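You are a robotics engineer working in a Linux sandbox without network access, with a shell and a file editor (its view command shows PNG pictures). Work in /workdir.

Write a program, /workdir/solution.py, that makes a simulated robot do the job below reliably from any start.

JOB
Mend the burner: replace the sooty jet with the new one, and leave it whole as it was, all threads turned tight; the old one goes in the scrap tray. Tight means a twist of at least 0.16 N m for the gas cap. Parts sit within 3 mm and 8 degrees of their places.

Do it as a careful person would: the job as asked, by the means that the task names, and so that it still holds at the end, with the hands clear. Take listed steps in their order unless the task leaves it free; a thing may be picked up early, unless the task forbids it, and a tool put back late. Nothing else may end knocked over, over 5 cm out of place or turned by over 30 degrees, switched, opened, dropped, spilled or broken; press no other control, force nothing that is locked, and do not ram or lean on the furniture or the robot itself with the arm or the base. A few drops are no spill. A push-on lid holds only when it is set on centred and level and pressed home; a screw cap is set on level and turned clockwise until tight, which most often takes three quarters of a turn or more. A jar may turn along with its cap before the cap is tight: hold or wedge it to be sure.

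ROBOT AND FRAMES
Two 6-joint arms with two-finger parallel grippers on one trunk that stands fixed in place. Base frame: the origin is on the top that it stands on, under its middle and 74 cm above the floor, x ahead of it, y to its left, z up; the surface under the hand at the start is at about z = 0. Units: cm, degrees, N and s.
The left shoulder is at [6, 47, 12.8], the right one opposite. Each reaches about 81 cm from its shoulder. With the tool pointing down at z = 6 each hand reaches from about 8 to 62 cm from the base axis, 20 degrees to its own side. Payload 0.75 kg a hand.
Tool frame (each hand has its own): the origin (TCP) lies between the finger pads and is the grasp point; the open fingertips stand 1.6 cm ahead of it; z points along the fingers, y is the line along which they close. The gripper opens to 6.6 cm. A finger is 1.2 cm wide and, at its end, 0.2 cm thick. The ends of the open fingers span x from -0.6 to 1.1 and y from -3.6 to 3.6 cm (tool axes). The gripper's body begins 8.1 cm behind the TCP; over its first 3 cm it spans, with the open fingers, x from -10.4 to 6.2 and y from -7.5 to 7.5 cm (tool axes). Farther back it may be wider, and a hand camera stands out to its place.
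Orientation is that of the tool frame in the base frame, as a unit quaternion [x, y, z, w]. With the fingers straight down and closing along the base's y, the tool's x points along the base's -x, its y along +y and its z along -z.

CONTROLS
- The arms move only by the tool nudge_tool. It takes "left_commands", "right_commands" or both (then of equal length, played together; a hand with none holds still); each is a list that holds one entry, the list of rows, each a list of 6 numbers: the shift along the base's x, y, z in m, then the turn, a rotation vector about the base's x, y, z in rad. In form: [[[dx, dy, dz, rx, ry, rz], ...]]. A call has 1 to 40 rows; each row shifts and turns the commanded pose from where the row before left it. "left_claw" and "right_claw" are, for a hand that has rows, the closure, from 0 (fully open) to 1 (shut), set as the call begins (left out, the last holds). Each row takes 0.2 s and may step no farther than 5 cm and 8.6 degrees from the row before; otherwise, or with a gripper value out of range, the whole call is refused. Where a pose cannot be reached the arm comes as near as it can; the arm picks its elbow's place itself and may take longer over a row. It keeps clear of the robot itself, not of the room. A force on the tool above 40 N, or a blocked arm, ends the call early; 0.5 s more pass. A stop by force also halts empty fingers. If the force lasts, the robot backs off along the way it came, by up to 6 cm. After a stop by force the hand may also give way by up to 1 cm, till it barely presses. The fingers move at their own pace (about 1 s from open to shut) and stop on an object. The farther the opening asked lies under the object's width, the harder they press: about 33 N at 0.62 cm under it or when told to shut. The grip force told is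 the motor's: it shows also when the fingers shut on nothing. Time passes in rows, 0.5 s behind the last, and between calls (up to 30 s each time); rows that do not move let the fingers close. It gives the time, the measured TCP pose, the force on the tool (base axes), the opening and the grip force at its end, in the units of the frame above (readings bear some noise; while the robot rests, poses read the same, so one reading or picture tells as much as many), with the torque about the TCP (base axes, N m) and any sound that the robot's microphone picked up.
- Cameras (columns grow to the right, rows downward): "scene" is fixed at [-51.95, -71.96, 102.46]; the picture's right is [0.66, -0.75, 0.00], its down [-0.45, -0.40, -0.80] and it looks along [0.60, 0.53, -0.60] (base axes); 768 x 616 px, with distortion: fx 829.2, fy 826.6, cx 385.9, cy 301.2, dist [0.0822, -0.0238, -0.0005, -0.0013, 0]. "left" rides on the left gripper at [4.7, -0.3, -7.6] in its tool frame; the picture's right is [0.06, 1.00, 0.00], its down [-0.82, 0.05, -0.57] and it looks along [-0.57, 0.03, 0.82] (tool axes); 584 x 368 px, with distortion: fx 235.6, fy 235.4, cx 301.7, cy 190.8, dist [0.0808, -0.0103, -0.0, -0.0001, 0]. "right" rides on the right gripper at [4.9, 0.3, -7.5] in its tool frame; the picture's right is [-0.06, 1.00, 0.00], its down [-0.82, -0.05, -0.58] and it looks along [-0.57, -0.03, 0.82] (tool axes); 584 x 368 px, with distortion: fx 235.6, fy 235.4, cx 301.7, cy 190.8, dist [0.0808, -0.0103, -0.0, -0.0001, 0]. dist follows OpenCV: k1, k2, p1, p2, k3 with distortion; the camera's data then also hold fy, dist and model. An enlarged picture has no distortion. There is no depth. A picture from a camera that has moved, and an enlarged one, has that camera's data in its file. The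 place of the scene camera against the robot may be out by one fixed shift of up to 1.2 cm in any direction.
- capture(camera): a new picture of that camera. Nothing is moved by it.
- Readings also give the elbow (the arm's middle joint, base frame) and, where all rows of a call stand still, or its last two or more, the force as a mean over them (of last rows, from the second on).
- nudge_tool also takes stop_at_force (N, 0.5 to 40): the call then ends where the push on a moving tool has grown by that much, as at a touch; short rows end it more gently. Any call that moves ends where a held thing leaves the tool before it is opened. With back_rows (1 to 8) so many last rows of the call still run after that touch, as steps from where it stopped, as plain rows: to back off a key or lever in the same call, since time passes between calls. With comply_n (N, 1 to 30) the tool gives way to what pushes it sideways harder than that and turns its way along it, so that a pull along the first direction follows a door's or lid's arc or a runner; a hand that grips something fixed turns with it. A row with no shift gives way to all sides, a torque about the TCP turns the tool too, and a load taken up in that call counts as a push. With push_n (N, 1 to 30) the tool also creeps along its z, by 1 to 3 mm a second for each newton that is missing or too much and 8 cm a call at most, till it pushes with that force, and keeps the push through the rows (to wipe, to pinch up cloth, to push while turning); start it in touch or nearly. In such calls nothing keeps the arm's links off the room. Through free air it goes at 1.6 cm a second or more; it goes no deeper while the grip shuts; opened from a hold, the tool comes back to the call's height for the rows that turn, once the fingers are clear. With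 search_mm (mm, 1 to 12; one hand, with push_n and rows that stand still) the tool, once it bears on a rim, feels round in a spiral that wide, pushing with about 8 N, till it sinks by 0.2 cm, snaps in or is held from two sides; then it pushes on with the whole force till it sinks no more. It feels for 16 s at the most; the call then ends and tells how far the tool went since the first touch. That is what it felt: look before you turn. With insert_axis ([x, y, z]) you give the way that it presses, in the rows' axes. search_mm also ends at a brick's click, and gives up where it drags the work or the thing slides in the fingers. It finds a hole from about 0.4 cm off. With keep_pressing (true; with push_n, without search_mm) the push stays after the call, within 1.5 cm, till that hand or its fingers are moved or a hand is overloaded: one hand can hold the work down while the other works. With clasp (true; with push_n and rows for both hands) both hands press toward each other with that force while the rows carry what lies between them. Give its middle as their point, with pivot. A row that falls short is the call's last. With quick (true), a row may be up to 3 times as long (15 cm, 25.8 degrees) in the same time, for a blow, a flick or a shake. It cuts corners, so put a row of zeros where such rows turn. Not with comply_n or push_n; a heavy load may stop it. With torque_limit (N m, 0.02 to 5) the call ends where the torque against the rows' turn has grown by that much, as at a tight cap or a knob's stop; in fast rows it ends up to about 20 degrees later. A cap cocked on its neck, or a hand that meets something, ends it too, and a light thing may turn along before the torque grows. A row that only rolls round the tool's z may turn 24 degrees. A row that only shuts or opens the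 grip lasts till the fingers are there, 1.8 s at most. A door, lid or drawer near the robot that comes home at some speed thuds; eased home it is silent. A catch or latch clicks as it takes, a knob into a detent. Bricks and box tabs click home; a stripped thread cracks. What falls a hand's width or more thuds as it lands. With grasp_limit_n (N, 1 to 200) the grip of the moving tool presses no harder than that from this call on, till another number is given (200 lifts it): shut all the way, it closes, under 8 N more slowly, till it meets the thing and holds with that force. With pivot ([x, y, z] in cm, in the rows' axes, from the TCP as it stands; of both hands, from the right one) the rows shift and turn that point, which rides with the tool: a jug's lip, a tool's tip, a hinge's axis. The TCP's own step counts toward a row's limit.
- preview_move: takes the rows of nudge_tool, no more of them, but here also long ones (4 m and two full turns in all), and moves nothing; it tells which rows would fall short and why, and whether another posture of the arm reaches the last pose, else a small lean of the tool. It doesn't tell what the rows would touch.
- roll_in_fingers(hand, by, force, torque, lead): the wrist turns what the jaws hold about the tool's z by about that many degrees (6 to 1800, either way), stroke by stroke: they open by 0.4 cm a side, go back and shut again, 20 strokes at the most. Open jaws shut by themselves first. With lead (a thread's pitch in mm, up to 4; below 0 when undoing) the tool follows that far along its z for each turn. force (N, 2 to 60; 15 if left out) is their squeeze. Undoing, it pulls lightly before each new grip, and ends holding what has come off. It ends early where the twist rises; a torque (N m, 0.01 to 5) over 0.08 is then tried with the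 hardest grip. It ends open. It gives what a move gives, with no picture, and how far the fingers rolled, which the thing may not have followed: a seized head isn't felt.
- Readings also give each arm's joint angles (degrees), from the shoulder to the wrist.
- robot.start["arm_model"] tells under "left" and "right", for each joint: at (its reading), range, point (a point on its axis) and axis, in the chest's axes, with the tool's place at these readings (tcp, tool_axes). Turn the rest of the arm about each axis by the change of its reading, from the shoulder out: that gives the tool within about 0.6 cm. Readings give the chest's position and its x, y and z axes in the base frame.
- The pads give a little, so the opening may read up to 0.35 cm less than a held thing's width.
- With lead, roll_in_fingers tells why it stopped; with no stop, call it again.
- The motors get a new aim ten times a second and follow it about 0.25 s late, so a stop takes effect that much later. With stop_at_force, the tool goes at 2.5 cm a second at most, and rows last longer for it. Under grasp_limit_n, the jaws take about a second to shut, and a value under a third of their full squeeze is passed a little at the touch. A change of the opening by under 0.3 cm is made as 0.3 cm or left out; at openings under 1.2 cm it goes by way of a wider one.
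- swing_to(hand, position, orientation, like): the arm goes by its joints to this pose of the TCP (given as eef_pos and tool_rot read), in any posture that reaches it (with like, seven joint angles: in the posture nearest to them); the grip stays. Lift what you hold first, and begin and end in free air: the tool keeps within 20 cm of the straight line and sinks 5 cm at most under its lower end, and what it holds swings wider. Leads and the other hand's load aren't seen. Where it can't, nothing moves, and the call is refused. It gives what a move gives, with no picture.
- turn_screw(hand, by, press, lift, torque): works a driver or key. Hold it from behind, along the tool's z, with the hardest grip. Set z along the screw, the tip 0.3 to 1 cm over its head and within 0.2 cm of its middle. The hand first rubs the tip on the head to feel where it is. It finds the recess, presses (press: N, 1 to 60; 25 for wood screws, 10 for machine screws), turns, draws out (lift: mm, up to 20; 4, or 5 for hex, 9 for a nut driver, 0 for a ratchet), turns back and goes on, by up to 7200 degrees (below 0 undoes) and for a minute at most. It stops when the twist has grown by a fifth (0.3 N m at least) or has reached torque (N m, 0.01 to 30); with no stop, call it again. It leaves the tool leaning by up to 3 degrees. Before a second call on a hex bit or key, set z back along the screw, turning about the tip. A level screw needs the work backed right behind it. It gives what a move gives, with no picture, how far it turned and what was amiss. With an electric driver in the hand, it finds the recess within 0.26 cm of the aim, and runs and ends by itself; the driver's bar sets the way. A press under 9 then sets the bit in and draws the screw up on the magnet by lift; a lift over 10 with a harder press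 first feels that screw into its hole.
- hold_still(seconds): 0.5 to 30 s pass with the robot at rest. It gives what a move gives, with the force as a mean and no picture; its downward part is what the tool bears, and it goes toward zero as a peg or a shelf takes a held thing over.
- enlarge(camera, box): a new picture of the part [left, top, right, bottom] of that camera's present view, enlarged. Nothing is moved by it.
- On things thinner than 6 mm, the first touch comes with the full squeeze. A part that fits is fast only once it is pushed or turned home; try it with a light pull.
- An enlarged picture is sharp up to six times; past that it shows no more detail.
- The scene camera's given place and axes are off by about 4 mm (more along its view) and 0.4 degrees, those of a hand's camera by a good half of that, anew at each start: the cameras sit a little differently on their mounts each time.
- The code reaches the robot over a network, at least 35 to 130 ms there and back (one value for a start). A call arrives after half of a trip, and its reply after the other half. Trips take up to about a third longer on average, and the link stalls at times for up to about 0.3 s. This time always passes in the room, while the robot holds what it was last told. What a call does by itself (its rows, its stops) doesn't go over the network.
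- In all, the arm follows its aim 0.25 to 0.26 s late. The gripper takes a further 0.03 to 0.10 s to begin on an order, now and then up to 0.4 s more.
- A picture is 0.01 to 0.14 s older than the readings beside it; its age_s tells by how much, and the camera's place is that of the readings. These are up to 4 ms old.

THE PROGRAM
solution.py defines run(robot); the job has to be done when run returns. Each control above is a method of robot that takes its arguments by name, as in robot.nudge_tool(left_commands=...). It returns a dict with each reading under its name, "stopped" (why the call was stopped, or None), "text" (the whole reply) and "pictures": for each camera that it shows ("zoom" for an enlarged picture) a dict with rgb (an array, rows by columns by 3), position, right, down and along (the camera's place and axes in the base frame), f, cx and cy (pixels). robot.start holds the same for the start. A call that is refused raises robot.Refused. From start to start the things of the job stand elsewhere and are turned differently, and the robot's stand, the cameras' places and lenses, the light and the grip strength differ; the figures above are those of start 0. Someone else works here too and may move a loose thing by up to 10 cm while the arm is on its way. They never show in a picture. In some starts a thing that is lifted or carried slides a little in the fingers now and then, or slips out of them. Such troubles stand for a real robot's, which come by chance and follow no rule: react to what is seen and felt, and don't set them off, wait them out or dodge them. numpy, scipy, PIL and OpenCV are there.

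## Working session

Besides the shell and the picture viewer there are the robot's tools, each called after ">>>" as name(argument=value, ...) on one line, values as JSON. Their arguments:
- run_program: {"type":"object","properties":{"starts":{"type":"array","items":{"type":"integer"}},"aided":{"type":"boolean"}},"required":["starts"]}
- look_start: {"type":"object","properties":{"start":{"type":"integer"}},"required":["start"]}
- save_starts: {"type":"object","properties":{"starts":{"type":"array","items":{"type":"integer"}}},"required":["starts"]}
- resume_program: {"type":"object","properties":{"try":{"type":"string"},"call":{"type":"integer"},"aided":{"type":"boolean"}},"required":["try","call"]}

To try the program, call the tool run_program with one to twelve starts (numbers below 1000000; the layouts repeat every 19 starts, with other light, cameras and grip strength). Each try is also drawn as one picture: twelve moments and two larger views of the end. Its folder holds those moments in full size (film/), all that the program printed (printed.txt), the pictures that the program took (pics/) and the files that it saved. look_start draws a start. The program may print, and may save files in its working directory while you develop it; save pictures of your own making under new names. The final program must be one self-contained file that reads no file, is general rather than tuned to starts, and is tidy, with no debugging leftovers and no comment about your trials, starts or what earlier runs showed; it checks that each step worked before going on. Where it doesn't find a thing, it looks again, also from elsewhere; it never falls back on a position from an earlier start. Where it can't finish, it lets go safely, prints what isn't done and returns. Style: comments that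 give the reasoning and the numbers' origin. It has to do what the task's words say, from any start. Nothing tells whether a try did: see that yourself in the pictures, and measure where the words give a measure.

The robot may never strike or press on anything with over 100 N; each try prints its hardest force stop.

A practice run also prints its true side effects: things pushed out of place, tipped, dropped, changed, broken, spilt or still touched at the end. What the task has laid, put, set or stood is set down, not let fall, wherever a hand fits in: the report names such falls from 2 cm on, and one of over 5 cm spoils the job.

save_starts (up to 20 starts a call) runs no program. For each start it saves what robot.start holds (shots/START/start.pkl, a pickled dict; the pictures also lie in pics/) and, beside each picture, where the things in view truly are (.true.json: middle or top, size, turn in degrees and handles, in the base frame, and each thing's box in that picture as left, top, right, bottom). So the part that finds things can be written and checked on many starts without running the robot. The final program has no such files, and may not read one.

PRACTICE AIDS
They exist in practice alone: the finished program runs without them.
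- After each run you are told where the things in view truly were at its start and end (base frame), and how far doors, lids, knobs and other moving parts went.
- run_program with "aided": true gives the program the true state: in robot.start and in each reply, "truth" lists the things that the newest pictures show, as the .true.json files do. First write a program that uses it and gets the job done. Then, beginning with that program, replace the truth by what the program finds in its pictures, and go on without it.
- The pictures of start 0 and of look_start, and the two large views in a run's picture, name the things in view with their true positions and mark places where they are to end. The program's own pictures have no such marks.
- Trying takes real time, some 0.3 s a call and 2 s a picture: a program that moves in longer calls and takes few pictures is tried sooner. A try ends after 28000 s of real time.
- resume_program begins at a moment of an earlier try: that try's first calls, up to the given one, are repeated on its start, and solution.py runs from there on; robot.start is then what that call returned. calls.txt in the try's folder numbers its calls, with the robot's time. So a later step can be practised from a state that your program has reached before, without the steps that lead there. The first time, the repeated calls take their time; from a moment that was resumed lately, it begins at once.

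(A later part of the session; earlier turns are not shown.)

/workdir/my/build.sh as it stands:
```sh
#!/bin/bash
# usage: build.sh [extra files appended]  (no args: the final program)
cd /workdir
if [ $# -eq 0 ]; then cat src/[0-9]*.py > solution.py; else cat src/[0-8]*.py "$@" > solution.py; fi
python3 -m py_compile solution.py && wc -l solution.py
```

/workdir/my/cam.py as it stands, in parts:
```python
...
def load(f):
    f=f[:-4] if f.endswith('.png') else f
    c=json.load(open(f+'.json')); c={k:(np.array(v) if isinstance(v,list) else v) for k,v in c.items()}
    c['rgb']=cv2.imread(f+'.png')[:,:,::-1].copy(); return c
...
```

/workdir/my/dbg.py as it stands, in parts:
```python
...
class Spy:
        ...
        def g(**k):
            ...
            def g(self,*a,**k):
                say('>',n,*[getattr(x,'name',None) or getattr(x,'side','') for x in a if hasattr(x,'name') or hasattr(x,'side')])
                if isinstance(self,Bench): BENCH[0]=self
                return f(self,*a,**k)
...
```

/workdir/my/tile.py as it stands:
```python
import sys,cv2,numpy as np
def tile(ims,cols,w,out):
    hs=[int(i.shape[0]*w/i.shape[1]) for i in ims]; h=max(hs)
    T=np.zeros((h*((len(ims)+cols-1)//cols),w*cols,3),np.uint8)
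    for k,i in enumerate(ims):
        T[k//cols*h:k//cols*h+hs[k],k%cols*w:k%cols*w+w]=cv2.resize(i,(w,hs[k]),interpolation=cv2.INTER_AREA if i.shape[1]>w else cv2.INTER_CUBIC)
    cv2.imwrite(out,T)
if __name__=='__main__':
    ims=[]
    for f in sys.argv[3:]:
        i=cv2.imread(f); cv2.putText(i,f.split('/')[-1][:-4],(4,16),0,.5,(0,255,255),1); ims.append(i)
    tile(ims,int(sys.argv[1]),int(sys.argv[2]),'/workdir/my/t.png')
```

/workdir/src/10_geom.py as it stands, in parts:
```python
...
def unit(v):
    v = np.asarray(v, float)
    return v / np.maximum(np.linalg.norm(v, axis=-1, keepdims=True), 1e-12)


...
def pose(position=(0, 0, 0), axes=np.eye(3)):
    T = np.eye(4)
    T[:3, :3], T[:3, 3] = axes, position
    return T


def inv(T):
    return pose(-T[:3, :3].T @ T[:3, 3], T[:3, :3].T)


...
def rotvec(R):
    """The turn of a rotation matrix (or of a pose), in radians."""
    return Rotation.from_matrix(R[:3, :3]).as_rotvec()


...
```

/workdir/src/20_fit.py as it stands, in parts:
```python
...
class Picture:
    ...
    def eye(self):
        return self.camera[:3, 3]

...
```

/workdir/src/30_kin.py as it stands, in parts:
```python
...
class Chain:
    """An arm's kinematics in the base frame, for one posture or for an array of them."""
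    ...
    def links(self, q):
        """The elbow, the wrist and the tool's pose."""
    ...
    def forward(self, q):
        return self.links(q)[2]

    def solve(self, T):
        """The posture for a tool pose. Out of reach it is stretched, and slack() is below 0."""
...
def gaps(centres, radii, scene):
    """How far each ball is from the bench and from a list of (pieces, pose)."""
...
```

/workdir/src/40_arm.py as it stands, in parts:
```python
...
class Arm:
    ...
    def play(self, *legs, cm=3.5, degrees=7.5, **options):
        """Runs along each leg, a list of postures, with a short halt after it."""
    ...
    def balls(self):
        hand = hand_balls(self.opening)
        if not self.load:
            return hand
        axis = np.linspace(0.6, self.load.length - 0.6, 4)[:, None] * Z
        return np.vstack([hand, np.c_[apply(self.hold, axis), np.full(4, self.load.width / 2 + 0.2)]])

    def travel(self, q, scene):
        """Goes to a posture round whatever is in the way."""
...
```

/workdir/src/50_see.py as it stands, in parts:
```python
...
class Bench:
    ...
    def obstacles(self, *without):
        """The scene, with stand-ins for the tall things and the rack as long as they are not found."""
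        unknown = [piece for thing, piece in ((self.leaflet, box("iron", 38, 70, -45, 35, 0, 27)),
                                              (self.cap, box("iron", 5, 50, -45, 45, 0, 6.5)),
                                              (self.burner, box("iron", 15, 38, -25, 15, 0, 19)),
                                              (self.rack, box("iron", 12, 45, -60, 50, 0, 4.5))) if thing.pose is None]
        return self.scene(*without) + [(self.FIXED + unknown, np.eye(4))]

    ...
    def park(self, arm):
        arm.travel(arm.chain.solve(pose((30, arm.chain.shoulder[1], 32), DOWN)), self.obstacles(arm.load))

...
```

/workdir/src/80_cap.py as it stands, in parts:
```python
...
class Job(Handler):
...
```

```bash
cd /workdir; sed -n '/SNAP survey/,$p' runs/014_start4/log.txt | cut -c1-190 | grep -v "^  File\|^    " 
```

```text
  79.9 #50 SNAP survey
  79.9 #50 burner [ 22.56 -13.05   8.  ] 0.1 0.0
  79.9 #50 rack [ 22.59 -45.87   4.31] 0.1 -90.4
  79.9 #50 scrap tray [22.6  22.68  1.16] 0.3 -96.1
  79.9 #50 leaflet [ 58.57 -22.83  13.  ] 7.5 0.0
  79.9 #50 gas cap [ 22.56 -13.05  15.78] 0.1 0.0
  79.9 #50 new jet [ 28.45 -34.08   0.61] -168.4 101.7
  79.9 #50 > unscrew
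  79.9 #50 > over_cap
  79.9 #50 > park left
  82.4 #51     nudge l 7  F [10. -1.  9.] Tz 0.01 op 6.6 
  86.2 #52     nudge r 16  F [ -4. -12.  -7.] Tz 0.01 op 6.6 
  87.2 #53     nudge r 2 {'right_claw': 0.0} F [ -4. -11.  -6.] Tz 0.08 op 6.6 
  90.2 #54     nudge r 12  F [-0.  2.  6.] Tz -0.03 op 6.6 
  93.8 #55     nudge r 15  F [0. 2. 6.] Tz -0.05 op 6.6 
  93.8 #55   home_in 1.0 [-0.19 -0.03 -0.32] [-0.05 -0.07 -0.2 ] rot [0.1 0.2 0.2]
  93.8 #56   fit17 BURNER sup 0.87 at [ 22.6  -12.97  13.92] moved [0.04 0.08 0.04] rot [0.1 0.  0.1] z [ 0. -0.  1.] 0.1s
  93.8 #57   fit18 CAP sup 0.99 at [ 22.57 -13.05  15.84] moved [ 0.01 -0.    0.06] rot [0.  0.  2.1] z [ 0. -0.  1.] 0.1s
  97.4 #58     nudge r 13  F [0. 2. 7.] Tz -0.04 op 6.6 
 101.2 #59     nudge r 16  F [-0.  1.  6.] Tz 0.01 op 6.6 
 105.0 #60     nudge r 16  F [-0.  2.  6.] Tz -0.07 op 6.6 
 105.0 #60   home_in 0.08 [ 0.04 -0.12 -0.02] [ 0.1  -0.    0.14] [-0.04  0.03 -0.05] rot [ 0.2 -0.1  0.2]
 106.5 #61     nudge r 2 {'right_claw': 1.0} F [0. 2. 9.] Tz -0.03 op 3.09 
 110.3 #62     nudge r 16  F [-5. -9. -2.] Tz -0.05 op 3.08 
 111.5 #63     nudge r 2 {'right_claw': 0.21} F [-4. -8. -2.] Tz -0.04 op 5.29 
 115.2 #64     nudge r 16  F [ -5. -11.  -5.] Tz 0.01 op 5.29 
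 116.6 #65     nudge r 2 {'right_claw': 1.0} F [-5. -9.  0.] Tz -0.05 op 3.15 
 120.4 #66     nudge r 16  F [ -6. -10.  -6.] Tz -0.11 op 3.15 
 122.0 #67     nudge r 2 {'right_claw': 0.21} F [0. 0. 0.] Tz 0.01 op 5.24 
 125.8 #68     nudge r 16  F [-3. -7. -5.] Tz 0.02 op 5.24 
 127.1 #69     nudge r 2 {'right_claw': 1.0} F [-2. -3. -0.] Tz 0.02 op 3.04 
 130.9 #70     nudge r 16  F [-4. -5. -4.] Tz -0.07 op 3.04 
 132.7 #71     nudge r 2 {'right_claw': 0.21} F [ 1. -0.  1.] Tz 0.01 op 5.25 
 136.4 #72     nudge r 16  F [-4. -8. -6.] Tz 0.08 op 5.25 
 137.8 #73     nudge r 2 {'right_claw': 1.0} F [-3. -7.  1.] Tz 0.07 op 3.13 
 141.6 #74     nudge r 16  F [ -6. -13. -11.] Tz -0.1 op 3.13 
 143.2 #75     nudge r 2 {'right_claw': 0.21} F [1. 0. 0.] Tz 0.03 op 5.24 
 146.9 #76     nudge r 16  F [-3. -8. -5.] Tz 0.01 op 5.24 
 148.3 #77     nudge r 2 {'right_claw': 1.0} F [-4. -6.  0.] Tz -0.01 op 3.13 
 152.1 #78     nudge r 16  F [-5. -8. -5.] Tz -0.06 op 3.11 
 153.7 #79     nudge r 2 {'right_claw': 0.21} F [1. 0. 1.] Tz 0.03 op 5.2 
 155.9 #80     nudge r 8  F [ 0.  1. -8.] Tz -0.01 op 5.2 
 155.9 #80   glide miss [ 0.13  0.1  -0.46 -0.68  1.01  0.06]
 155.9 #80 > pick gas cap
 155.9 #80   grasp right slant -0 spread 1.80 lean 0 side 0 [64.  5. 95. -0. 82.  1.] 
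 164.5 #81     nudge r 25  F [ -6. -13.  -7.] Tz 0.04 op 5.2 
 165.4 #82     nudge r 2 {'right_claw': 0.24} F [ -4. -12.  -6.] Tz 0.05 op 5.2 
 167.8 #83     nudge r 9  F [ 6. 15.  5.] Tz -0.04 op 5.2 
 167.8 #83   home_in 1.0 [-0.02  0.17 -0.67] rot [0.7 0.6 0.1]
 167.8 #84   fit19 BURNER sup 0.95 at [ 22.52 -13.05  13.92] moved [-0.03 -0.    0.04] rot [-0.   0.1  0. ] z [0. 0. 1.] 0.2s
 167.8 #85   fit20 CAP sup 0.98 at [ 22.51 -13.04  16.37] moved [-0.06  0.    0.02] rot [ 0.1  0.  -0. ] z [ 0. -0.  1.] 0.1s
 171.9 #86     nudge r 15  F [0. 1. 7.] Tz -0.02 op 5.2 
 176.1 #87     nudge r 18  F [1. 0. 6.] Tz 0.0 op 5.2 
 176.1 #87   home_in 0.12 [-0.03 -0.19  0.61] [0.03 0.04 0.13] rot [ 0.4 -0.   0.3]
 177.5 #88     nudge r 2 {'right_claw': 1.0} F [1. 1. 8.] Tz 0.02 op 3.13 
 179.6 #89     nudge r 8  F [-3. -4. -9.] Tz -0.02 op 3.13 
 179.6 #89   glide miss [ 0.09  0.07 -0.06 -0.29 -0.03  0.07]
 182.2 #90     nudge r 10  F [ -1.  -2. -10.] Tz -0.02 op 3.13 
 182.2 #90   glide miss [ 0.16  0.19 -0.43 -0.73  0.24  0.01]
 182.2 #90 > put right
 185.5 #91     nudge r 13  F [ -4. -23.  -3.] Tz 0.04 op 3.13 
 188.5 #92     nudge r 12  F [1. 3. 4.] Tz -0.05 op 3.13 
 188.5 #92   home_in 1.0 [-0.05 -0.19 -0.75] rot [-0.4 -0.3 -0.2]
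 188.5 #93   fit21 CAP sup 0.93 at [15.95  5.82  4.4 ] moved [0.06 0.09 0.08] rot [ 0.3 -0.  -2.2] z [-0.    0.01  1.  ] 0.2s
 192.1 #94     nudge r 13  F [ 0.  3. 10.] Tz -0.03 op 3.13 
 192.1 #94   home_in 1.0 [-0.07  0.06  0.2 ] rot [-0.5 -0.   0.4]
 194.3 #95     nudge r 2 {'right_claw': 0.24} F [0. 4. 2.] Tz -0.01 op 5.02 
 196.5 #96     nudge r 8  F [ 0. -0. -8.] Tz 0.04 op 5.02 
 196.5 #96   glide miss [ 0.02 -0.18 -1.28 -0.71 -0.01  0.04]
 196.5 #97   fit22 CAP sup 1.00 at [15.84  5.94  3.23] moved [-0.09 -0.12 -0.01] rot [ 0.5 -0.  -1.7] z [-0. -0.  1.] 0.1s
 196.5 #97 SNAP capoff
 196.5 #97 > pick gas filter
 196.5 #97   grasp right slant -0 spread 1.80 lean 0 side 0 [64.  5. 95. -1. 82.  3.] 
 200.4 #98     nudge r 10  F [ 7. 14.  3.] Tz -0.02 op 5.02 
 201.6 #99     nudge r 2 {'right_claw': 0.49} F [ 3.  8. -1.] Tz -0.04 op 3.42 
 204.4 #100     nudge r 11  F [ 6. 15.  4.] Tz 0.0 op 3.42 
 204.4 #100   home_in 1.0 [ 0.11  0.16 -0.25] rot [-0.   0.4 -0.2]
 204.4 #101   fit23 BURNER sup 0.96 at [ 22.52 -13.05  13.92] moved [-0.04 -0.    0.04] rot [-0.   0.2  0.1] z [0. 0. 1.] 0.2s
 204.4 #102   fit24 OLD_JET sup 1.00 at [ 22.55 -13.06  12.8 ] moved [-0.01 -0.01  0.02] rot [-0.  -0.   0.1] z [-0.  0.  1.] 0.1s
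 204.4 #103   fit25 FILTER sup 1.00 at [ 22.55 -13.05  15.7 ] moved [-0.01 -0.   -0.01] rot [0.2 0.2 0. ] z [ 0. -0.  1.] 0.1s
 208.4 #104     nudge r 14  F [0. 1. 6.] Tz -0.03 op 3.42 
 212.6 #105     nudge r 18  F [1. 1. 6.] Tz -0.03 op 3.42 
 212.6 #105   home_in 0.12 [ 0.02 -0.05  0.66] [ 0.01 -0.05  0.04] rot [ 0.  -0.3  0.2]
 214.0 #106     nudge r 2 {'right_claw': 1.0} F [-3. -5.  3.] Tz 0.0 op 1.41 
 216.2 #107     nudge r 8  F [-2. -2. -5.] Tz -0.04 op 1.41 
 216.2 #107   glide miss [ 0.06  0.08  0.03 -0.35  0.18  0.11]
 217.9 #108     nudge r 6  F [ 0.  1. -8.] Tz 0.01 op 1.41 
 217.9 #108   glide miss [ 0.09  0.11 -0.43 -0.82  0.3   0.13]
 217.9 #108 > put right
 222.5 #109     nudge r 19  F [13. -1. -1.] Tz -0.01 op 1.41 
 224.9 #110     nudge r 9  F [-1.  1.  7.] Tz -0.05 op 1.41 
 224.9 #110   home_in 1.0 [-0.03 -0.08  0.45] rot [ 0.1 -0.4 -0. ]
 224.9 #111   fit26 RACK sup 0.97 at [ 22.58 -45.8    4.25] moved [-0.01  0.06 -0.06] rot [ 0.1  0.1 -0. ] z [ 0. -0.  1.] 0.1s
 224.9 #112   fit27 FILTER sup 0.54 at [ 22.69 -51.05   8.03] moved [ 0.08 -0.02  0.09] rot [ 0.7  2.  -7.9] z [ 0.03 -0.01  1.  ] 0.3s
 224.9 #112 > insert right
 227.9 #113     nudge r 9  F [-2. -1.  8.] Tz -0.06 op 1.41 
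 230.9 #114     nudge r 11  F [1. 1. 8.] Tz -0.04 op 1.41 
 233.6 #115     nudge r 11  F [-0. -1.  7.] Tz -0.02 op 1.41 
 233.6 #115   home_in 0.08 [-0.15 -0.04  0.01] [ 0.02 -0.09 -0.06] [-0.    0.04  0.  ] rot [ 0. -0.  0.]
 235.3 #116     nudge r 5  F [-1. -1. 12.] Tz -0.03 op 1.41 
 235.3 #116   glide miss [ 0.03  0.02 -0.02 -0.   -0.   -0.1 ]
 237.6 #117     nudge r 2 {'right_claw': 0.49} F [-2. -2. -1.] Tz 0.01 op 3.42 
 239.8 #118     nudge r 8  F [ 3. -1. -9.] Tz 0.05 op 3.42 
 239.8 #118   glide miss [ 0.21 -0.14  0.05 -0.02 -0.24 -0.06]
 239.8 #119   fit28 RACK sup 0.96 at [ 22.59 -45.89   4.33] moved [ 0.01 -0.02  0.01] rot [0.1 0.  0. ] z [ 0. -0.  1.] 0.1s
 239.8 #120   fit29 FILTER sup 0.96 at [ 22.74 -50.86   4.79] moved [0.15 0.03 0.07] rot [ 0.1 -0.2 -1.3] z [-0. -0.  1.] 0.1s
 239.8 #120 SNAP filterout
 239.8 #120 > pick sooty jet
 239.8 #120   grasp left slant -70 spread 1.80 lean 70 side -0 [-59.  37.  76. -80.  59. -79.] 
 239.8 #120 > park right
 243.4 #121     nudge r 9  F [ -8.  -1. -10.] Tz -0.05 op 3.42 
 248.0 #122     nudge l 20  F [-9. 14.  0.] Tz -0.36 op 6.6 
 249.3 #123     nudge l 2 {'left_claw': 0.48} F [-9. 13.  1.] Tz 0.19 op 3.4 
 251.5 #124     nudge l 8  F [-8. 16.  2.] Tz -0.34 op 3.4 
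 254.3 #125     nudge l 11  F [-8. 14.  1.] Tz -0.35 op 3.4 
 254.3 #125   home_in 1.0 [ 0.01  0.   -0.91] [0.05 0.05 0.03] rot [-0.2  0.3  0.3]
 254.3 #126   fit30 BURNER sup 0.90 at [ 22.59 -13.02  13.85] moved [ 0.03  0.03 -0.03] rot [ 0.1 -0.1  0. ] z [-0. -0.  1.] 0.2s
 254.3 #127   fit31 OLD_JET sup 0.99 at [ 22.58 -13.02  12.79] moved [ 0.03  0.04 -0.01] rot [ 0.1  0.1 -0.3] z [ 0. -0.  1.] 0.1s
 257.6 #128     nudge l 11  F [-8. 16.  2.] Tz -0.34 op 3.4 
 257.6 #128   home_in 0.12 [ 0.01  0.   -0.04] rot [ 0.2 -0.  -0.1]
 258.9 #129     nudge l 2 {'left_claw': 1.0} F [-8. 14.  1.] Tz -0.03 op 1.5 
 261.1 #130     nudge l 8  F [ 1. -2. -8.] Tz 0.18 op 1.5 
 261.1 #130   glide miss [ 0.   -0.07 -0.96  0.55  0.18 -0.11]
 262.9 #131     nudge l 6  F [ 3. -4.  5.] Tz -0.13 op 1.5 
 262.9 #131   glide miss [-0.01 -0.05 -0.08 -0.17  0.02 -0.16]
 264.2 #132     nudge l 2 {'left_claw': 0.48} F [1. 0. 3.] Tz -0.06 op 3.4 
 266.4 #133     nudge l 8  F [  9. -15.  -4.] Tz 0.38 op 3.4 
 266.4 #133   glide miss [-0.16 -0.09 -0.92  0.5   0.87 -0.13]
 266.4 #133 Traceback (most recent call last):
<run_path>.Stuck
```

```bash
cd /workdir && cat > my/e5.py <<'E'
def run(robot):
    robot=Spy(robot); j=Job(robot); BENCH[0]=j; rng=np.random.default_rng(int(robot.start['left_eef_pos'][0]*100)); data=[]
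    try:
        for a in j.arms: j.park(a)
        for a in j.arms:
            sg=-np.sign(a.chain.shoulder[1]); n=0; q=a.q
            while n<14:
                c=np.array([sg*rng.uniform(0,70),rng.uniform(-25,48),rng.uniform(55,155),rng.uniform(-110,110),rng.uniform(30,100),rng.uniform(-150,150)])
                if np.linalg.norm((c-q)*(1,1,1,.5,.5,.3))>70 or gaps(*a.chain.balls(c,a.balls()),j.obstacles()).min()<5 or a.chain.forward(c)[2,3]>42 or a.chain.forward(c)[2,2]>.1: continue
                n+=1; q=c; j.travel(a,c); s=rng.choice([-1,1],6)
                for k in (1,-1):
                    a.play(np.linspace(a.meant,c-k*s*3,4),np.linspace(c-k*s*3,c,6),cm=1.5,degrees=3)
                    data.append(dict(side=a.side,aim=a.aim,q=a.q,way=k*s,F=robot.last[a.side+'_contact_force'],M=robot.last[a.side+'_ft_torque']))
    except Exception: print(traceback.format_exc())
    pickle.dump(data,open('fric.pkl','wb'))
E
my/build.sh my/dbg.py my/e5.py
```

```text
1584 solution.py
```

>>> run_program(starts=[1,2,5], aided=true)

```text
start 1: the program ran to its end; ended at 273 s after 87 calls; force stops 0; side effects: none; picture: runs/015_start1/film.png
truly, at the start (base frame, cm): new jet middle [44.5, -18.5, 0.6], turned -82.0 degrees; gas cap middle [27.0, 2.0, 15.8], turned -90.0 degrees; scrap tray top [27.0, 38.0, 0.4], turned -90.0 degrees; scrap tray middle [27.0, 38.0, 1.4], turned -90.0 degrees; leaflet middle [63.1, 10.3, 13.3], turned -96.0 degrees
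truly, at the end (base frame, cm): new jet middle [44.5, -18.5, 0.6], turned -82.0 degrees; gas cap middle [27.0, 2.0, 15.8], turned -90.0 degrees; scrap tray top [27.0, 38.0, 0.4], turned -90.0 degrees; scrap tray middle [27.0, 38.0, 1.4], turned -90.0 degrees
truly, parts that move: ball valve lever turns from 90 (shut) to 0 (open) degrees: 0 at the start, 0 to 0 on the way, 0 at the end

start 2: the program ran to its end; ended at 272 s after 87 calls; force stops 0; side effects: none; picture: runs/015_start2/film.png
truly, at the start (base frame, cm): new jet middle [25.0, -37.4, 0.6], turned 81.0 degrees; gas cap middle [22.0, -8.0, 15.8], turned -90.0 degrees; scrap tray top [22.0, 28.0, 0.4], turned -90.0 degrees; scrap tray middle [22.0, 28.0, 1.4], turned -90.0 degrees; leaflet middle [56.8, 1.5, 13.3], turned -77.0 degrees
truly, at the end (base frame, cm): new jet middle [25.0, -37.4, 0.6], turned 81.0 degrees; gas cap middle [22.0, -8.0, 15.8], turned -90.0 degrees; scrap tray top [22.0, 28.0, 0.4], turned -90.0 degrees; scrap tray middle [22.0, 28.0, 1.4], turned -90.0 degrees
truly, parts that move: ball valve lever turns from 90 (shut) to 0 (open) degrees: 0 at the start, 0 to 0 on the way, 0 at the end

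start 5: the program ran to its end; ended at 293 s after 87 calls; force stops 0; side effects: none; picture: runs/015_start5/film.png
truly, at the start (base frame, cm): new jet middle [20.7, -24.9, 0.6], turned 25.0 degrees; gas cap middle [22.0, -13.0, 15.8], turned -90.0 degrees; scrap tray top [22.0, 23.0, 0.4], turned -90.0 degrees; scrap tray middle [22.0, 23.0, 1.4], turned -90.0 degrees
truly, at the end (base frame, cm): new jet middle [20.7, -24.9, 0.6], turned 25.0 degrees; gas cap middle [22.0, -13.0, 15.8], turned -90.0 degrees; scrap tray top [22.0, 23.0, 0.4], turned -90.0 degrees; ball valve lever middle [63.3, -67.0, 4.8], turned to 0.0 degrees (shut 90.0, open 0.0); scrap tray middle [22.0, 23.0, 1.4], turned -90.0 degrees; ball valve middle [63.0, -65.5, 2.2], turned -81.0 degrees
truly, parts that move: ball valve lever turns from 90 (shut) to 0 (open) degrees: 0 at the start, 0 to 0 on the way, 0 at the end
```

```bash
cd /workdir; export OMP_NUM_THREADS=1 && cat > my/t22.py <<'E'
exec(open('my/dev.py').read())
st=pickle.load(open('shots/0/start.pkl','rb')); ch=Chain(st['arm_model']['left'],np.array(st['chest position']))
print(ch.upper,ch.fore,ch.hand,ch.rise)
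def levers(q):
    e,w,T=ch.links(q); s=ch.shoulder; r=np.r_[np.cos(np.radians(q[0])),np.sin(np.radians(q[0])),0]; ax=np.cross(Z,r)
    f=unit(w-e); z=T[:3,2]; p=unit(np.cross(f,z))
    tq=lambda axis,v:np.cross(v,-Z)@axis
    # gravity levers: upper, fore, hand, camera side
    L=lambda axis,k:[tq(axis,unit(e-s))*(k<=1),tq(axis,f)*(k<=2),tq(axis,z),tq(axis,-T[:3,0])]
    return np.array([L(Z,0),L(ax,1),L(ax,2),L(f,3),L(p,4),L(z,5)])
for s in (1,2,5):
  D=pickle.load(open(f'runs/015_start{s}/fric.pkl','rb'))
  for side in ('left','right'):
    d=[x for x in D if x['side']==side]; a,b=d[0::2],d[1::2]
    e1=np.array([x['aim']-x['q'] for x in a]); e2=np.array([x['aim']-x['q'] for x in b]); w=np.array([x['way'] for x in a])
    mean=(e1+e2)/2; half=(e1-e2)/2*w; L=np.array([levers(x['q']) for x in a])
    print(s,side,'mean',mean.mean(0).round(2),'sd',mean.std(0).round(2),'half',half.mean(0).round(2),'sd',half.std(0).round(2))
    globals().setdefault('A',[]).append((mean,half,L))
mean,half,L=(np.concatenate(x) for x in zip(*A))
for j in range(6):
    c=np.linalg.lstsq(L[:,j],mean[:,j],rcond=1e-6)[0]; g=L[:,j]@c
    M=np.c_[np.ones(len(g)),np.abs(g)]; h=np.linalg.lstsq(M,half[:,j],rcond=None)[0]
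    print(j,'sag',c.round(2),'res',(mean[:,j]-g).std().round(2),'| half',h.round(2),'res',(half[:,j]-M@h).std().round(2), 'range g',g.min().round(2),g.max().round(2))
    M=np.c_[np.ones(len(g)),L[:,j]*np.sign(g)[:,None]]; h=np.linalg.lstsq(M,half[:,j],rcond=1e-6)[0]; print('      free',h.round(2),(half[:,j]-M@h).std().round(2))
E
python3 my/t22.py
```

```text
30.59001471068623 30.00141829980709 19.980783267930203 78.7838385529326
1 left mean [-0.02 -0.36  0.16 -0.25 -0.55  0.21] sd [0.38 0.46 0.64 0.94 0.75 0.9 ] half [0.16 0.81 0.4  0.19 0.17 0.15] sd [0.07 0.15 0.13 0.11 0.12 0.18]
1 right mean [-0.23 -0.7  -0.19  0.43  0.03 -0.64] sd [0.27 0.35 0.36 0.6  0.43 0.5 ] half [0.12 0.9  0.35 0.18 0.18 0.15] sd [0.06 0.16 0.12 0.09 0.12 0.12]
2 left mean [ 0.32 -0.92  0.11 -0.55 -0.46  0.5 ] sd [0.3  0.29 0.25 0.75 0.39 0.63] half [0.17 0.92 0.38 0.13 0.32 0.19] sd [0.09 0.18 0.17 0.09 0.1  0.12]
2 right mean [ 0.22 -0.61 -0.03 -0.34 -0.22 -0.01] sd [0.29 0.49 0.87 0.56 0.84 0.74] half [0.11 0.97 0.46 0.22 0.28 0.2 ] sd [0.1  0.18 0.2  0.14 0.17 0.17]
5 left mean [-0.09 -0.83 -0.04  0.43 -0.19 -0.25] sd [0.28 0.46 0.49 0.61 0.52 0.56] half [0.13 0.91 0.42 0.15 0.17 0.15] sd [0.06 0.16 0.1  0.16 0.1  0.14]
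5 right mean [ 0.06 -0.49 -0.11  0.18 -0.12 -0.23] sd [0.38 0.38 0.6  1.29 0.77 1.18] half [0.13 0.84 0.33 0.15 0.24 0.17] sd [0.12 0.12 0.1  0.2  0.13 0.24]
0 sag [0. 0. 0. 0.] res 0.37 | half [0.14 0.  ] res 0.09 range g 0.0 0.0
      free [0.14 0.   0.   0.   0.  ] 0.09
1 sag [-1.07 -0.67 -0.01  0.41] res 0.32 | half [0.69 0.31] res 0.13 range g -1.53 -0.13
      free [ 0.09 -0.57 -0.72 -0.09 -0.01] 0.1
2 sag [ 0.    0.3  -0.4  -0.54] res 0.51 | half [ 0.41 -0.08] res 0.15 range g -0.38 0.74
      free [ 0.4  -0.   -0.04  0.06  0.02] 0.14
3 sag [ 0.   -0.   -0.33  0.98] res 0.64 | half [ 0.2  -0.05] res 0.14 range g -0.94 0.99
      free [ 0.21  0.    0.    0.01 -0.07] 0.14
4 sag [ 0.    0.   -0.72  0.76] res 0.61 | half [0.2  0.07] res 0.14 range g -0.76 0.66
      free [ 0.21 -0.    0.   -0.05  0.06] 0.14
5 sag [ 0.    0.   -0.   -0.82] res 0.74 | half [0.16 0.03] res 0.17 range g -0.77 0.74
      free [ 0.16  0.    0.   -0.   -0.02] 0.17
```

```bash
cd /workdir && export OMP_NUM_THREADS=1 && cat > my/t23.py <<'E'
exec(open('my/t22.py').read().split('for s in (1,2,5)')[0])
S=[]
for s in (1,2,5):
  D=pickle.load(open(f'runs/015_start{s}/fric.pkl','rb')); st=pickle.load(open(f'shots/{s}/start.pkl','rb'))
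  for side in ('left','right'):
    ch=Chain(st['arm_model'][side],np.array(st['chest position']))
    d=[x for x in D if x['side']==side]
    S.append((ch,np.array([x['aim'] for x in d]),np.array([x['q'] for x in d]),np.array([x['way'] for x in d]),np.array([levers(x['q']) for x in d])))
    print(s,side,st[side+'_eef_pos'],st[side+'_tool_rot'])
def res(x,show=False):
    out=[]; g=x[:24].reshape(6,4); h=x[24:30]; k=x[30]
    for (ch,aim,q,w,L),o in zip(S,x[31:].reshape(-1,6)):
        T=ch.forward(aim); T[:,:3,3]+=o[:3]; T[:,:3,:3]=T[:,:3,:3]@Rotation.from_rotvec(np.radians(o[3:])).as_matrix()
        e=ch.solve(T)-q; reach=-(L[:,1,0]*30.6+L[:,1,1]*30); reach=np.abs(reach)
        r=e-(L*g).sum(-1)-w*(h+np.eye(6)[1]*k*reach[:,None]); out.append(r)
        if show: print(o.round(2),r.std(0).round(2))
    if show:
        for r in out[:2]: print(((r[::2]+r[1::2])/2).round(1).T)
    return np.r_[np.ravel(out),.01*x]
x=least_squares(res,np.zeros(31+36)).x; print(x[:24].reshape(6,4).round(2),x[24:31]); res(x,True)
E
python3 my/t23.py
```

```text
30.59001471068623 30.00141829980709 19.980783267930203 78.7838385529326
1 left [30.02, 18.96, 36.17] [0.0, 1.0, 0.004, -0.003]
1 right [30.05, -47.01, 32.62] [-0.002, 1.0, 0.001, -0.003]
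2 left [30.02, 46.99, 33.8] [-0.001, 1.0, 0.001, -0.003]
2 right [28.22, -21.44, 33.98] [-0.001, 1.0, -0.004, -0.003]
5 left [30.04, 47.01, 33.88] [0.0, 1.0, -0.001, -0.004]
5 right [30.22, -34.94, 34.07] [-0.001, 1.0, -0.003, -0.003]
[[ 0.    0.    0.    0.  ]
 [-1.   -0.84 -0.09  0.05]
 [ 0.   -0.34 -0.14 -0.05]
 [-0.   -0.   -0.44  0.09]
 [ 0.   -0.   -0.18  0.1 ]
 [-0.    0.   -0.   -0.11]] [0.138 0.285 0.393 0.169 0.227 0.169 0.019]
[-0.16  0.26  0.67  0.75 -0.66 -0.08] [0.12 0.11 0.15 0.18 0.16 0.21]
[-0.11 -0.03  0.31  0.08 -0.59  0.21] [0.09 0.13 0.19 0.21 0.18 0.24]
[-0.07 -0.03  0.31  0.08 -0.61 -0.  ] [0.15 0.17 0.24 0.14 0.19 0.21]
[-0.2  -0.17  0.6  -0.77 -0.58  0.14] [0.15 0.18 0.32 0.24 0.23 0.25]
[-0.1  -0.01  0.31 -0.04 -0.67 -0.01] [0.1  0.08 0.14 0.2  0.16 0.17]
[-0.16 -0.12  0.4  -0.45 -0.65 -0.01] [0.15 0.09 0.17 0.25 0.19 0.28]
[[ 0.2  0.  -0.   0.1  0.1  0.2  0.  -0.   0.  -0.1 -0.  -0.1 -0.1 -0.1]
 [ 0.1 -0.   0.   0.  -0.   0.  -0.  -0.   0.1  0.1  0.1 -0.   0.  -0. ]
 [-0.1  0.1  0.   0.  -0.1  0.   0.   0.  -0.  -0.  -0.2 -0.  -0.1  0.1]
 [-0.3  0.   0.  -0.  -0.  -0.3  0.2  0.1  0.2  0.1  0.1  0.1 -0.1  0.2]
 [ 0.1 -0.  -0.  -0.  -0.1  0.  -0.1 -0.1  0.   0.1  0.1 -0.1 -0.  -0.2]
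 [ 0.3  0.  -0.1 -0.1  0.1  0.1 -0.1 -0.1  0.  -0.1  0.   0.   0.  -0. ]]
[[-0.  -0.1  0.1  0.  -0.1 -0.  -0.  -0.1  0.  -0.1 -0.   0.  -0.  -0.1]
 [ 0.   0.1  0.   0.1  0.   0.2  0.   0.1  0.1  0.1  0.1  0.1 -0.2  0. ]
 [ 0.1 -0.1 -0.1 -0.1  0.  -0.2  0.1 -0.  -0.2  0.1 -0.1  0.1  0.3  0.1]
 [ 0.   0.2 -0.2 -0.2  0.2 -0.  -0.1 -0.1 -0.2  0.4 -0.3  0.1 -0.1  0.2]
 [ 0.1  0.1  0.2  0.1 -0.1  0.2 -0.2  0.1  0.1  0.2  0.1 -0.1 -0.2 -0.1]
 [ 0.1  0.1  0.   0.4  0.  -0.1  0.1 -0.1  0.1 -0.5  0.3 -0.3 -0.1 -0.1]]
```

```bash
cd /workdir && export OMP_NUM_THREADS=1 && cat > my/t24.py <<'E'
exec(open('my/t23.py').read().split('def res')[0])
def lev(ch,q,back):
    z=lambda q:(ch.forward(q)@np.array([0,0,-back,1.]))[...,2]
    return (z(q[:,None]+.01*np.eye(6))-z(q)[:,None])/np.radians(.01)
for back in (10,14,17):
  Ls=[lev(s[0],s[2],back) for s in S]
  def res(x,show=False):
    out=[]; g=x[:6]; h=x[6:12]; k=x[12]
    for (ch,aim,q,w,_),L,o in zip(S,Ls,x[13:].reshape(-1,6)):
        T=ch.forward(aim); T[:,:3,3]+=o[:3]; T[:,:3,:3]=T[:,:3,:3]@Rotation.from_rotvec(np.radians(o[3:])).as_matrix()
        r=ch.solve(T)-q-L*g-w*(h+np.eye(6)[1]*k*np.abs(L)); out.append(r)
        if show: print(o.round(2),r.std(0).round(2))
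    return np.r_[np.ravel(out),.01*x]
  x=least_squares(res,np.zeros(13+36)).x; print(back,x[:6].round(4),x[6:13].round(4),np.std(res(x)))
  if back==14:
    res(x,True)
    for s in (1,2,5):
      st=pickle.load(open(f'shots/{s}/start.pkl','rb'))
      for side in ('left','right'):
        ch=Chain(st['arm_model'][side],np.array(st['chest position'])); T=pose(st[side+'_eef_pos'],Rotation.from_quat(st[side+'_tool_rot']).as_matrix()); q=ch.solve(T)
        C=ch.forward(q+lev(ch,q[None],back)[0]*x[:6]); print('  model offset',(C[:3,3]-T[:3,3]).round(2),np.degrees(rotvec(inv(T)@C)).round(2))
E
python3 my/t24.py | tail -16
```

```text
5 right [30.22, -34.94, 34.07] [-0.001, 1.0, -0.003, -0.003]
10 [0.    0.026 0.012 0.045 0.015 0.   ] [0.138 0.253 0.394 0.169 0.227 0.169 0.017] 0.1881717844704318
14 [ 0.     0.028  0.013  0.075  0.025 -0.   ] [0.138 0.24  0.394 0.169 0.227 0.169 0.018] 0.18668065577924153
[-0.16  0.26  0.68  0.76 -0.7  -0.09] [0.11 0.11 0.15 0.19 0.16 0.22]
[-0.11 -0.03  0.32  0.09 -0.63  0.22] [0.09 0.14 0.2  0.22 0.17 0.25]
[-0.07 -0.02  0.33  0.09 -0.65 -0.02] [0.15 0.16 0.23 0.14 0.19 0.21]
[-0.2  -0.17  0.62 -0.77 -0.62  0.15] [0.15 0.19 0.33 0.24 0.23 0.25]
[-0.1  -0.01  0.33 -0.05 -0.71  0.01] [0.09 0.1  0.15 0.2  0.16 0.18]
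[-0.16 -0.13  0.41 -0.43 -0.67 -0.01] [0.15 0.1  0.17 0.26 0.19 0.29]
  model offset [-0.26  0.3   0.81] [ 1.03 -0.88 -0.  ]
  model offset [-0.17  0.    0.46] [ 0.01 -1.04 -0.  ]
  model offset [-0.19  0.    0.46] [ 0.   -1.03 -0.  ]
  model offset [-0.2  -0.23  0.73] [-0.98 -0.85  0.  ]
  model offset [-0.19 -0.    0.46] [-0.   -1.03  0.  ]
  model offset [-0.2  -0.1   0.53] [-0.49 -1.    0.  ]
17 [ 0.     0.029  0.014  0.151  0.051 -0.   ] [0.138 0.252 0.394 0.169 0.227 0.169 0.019] 0.18647691545034262
```

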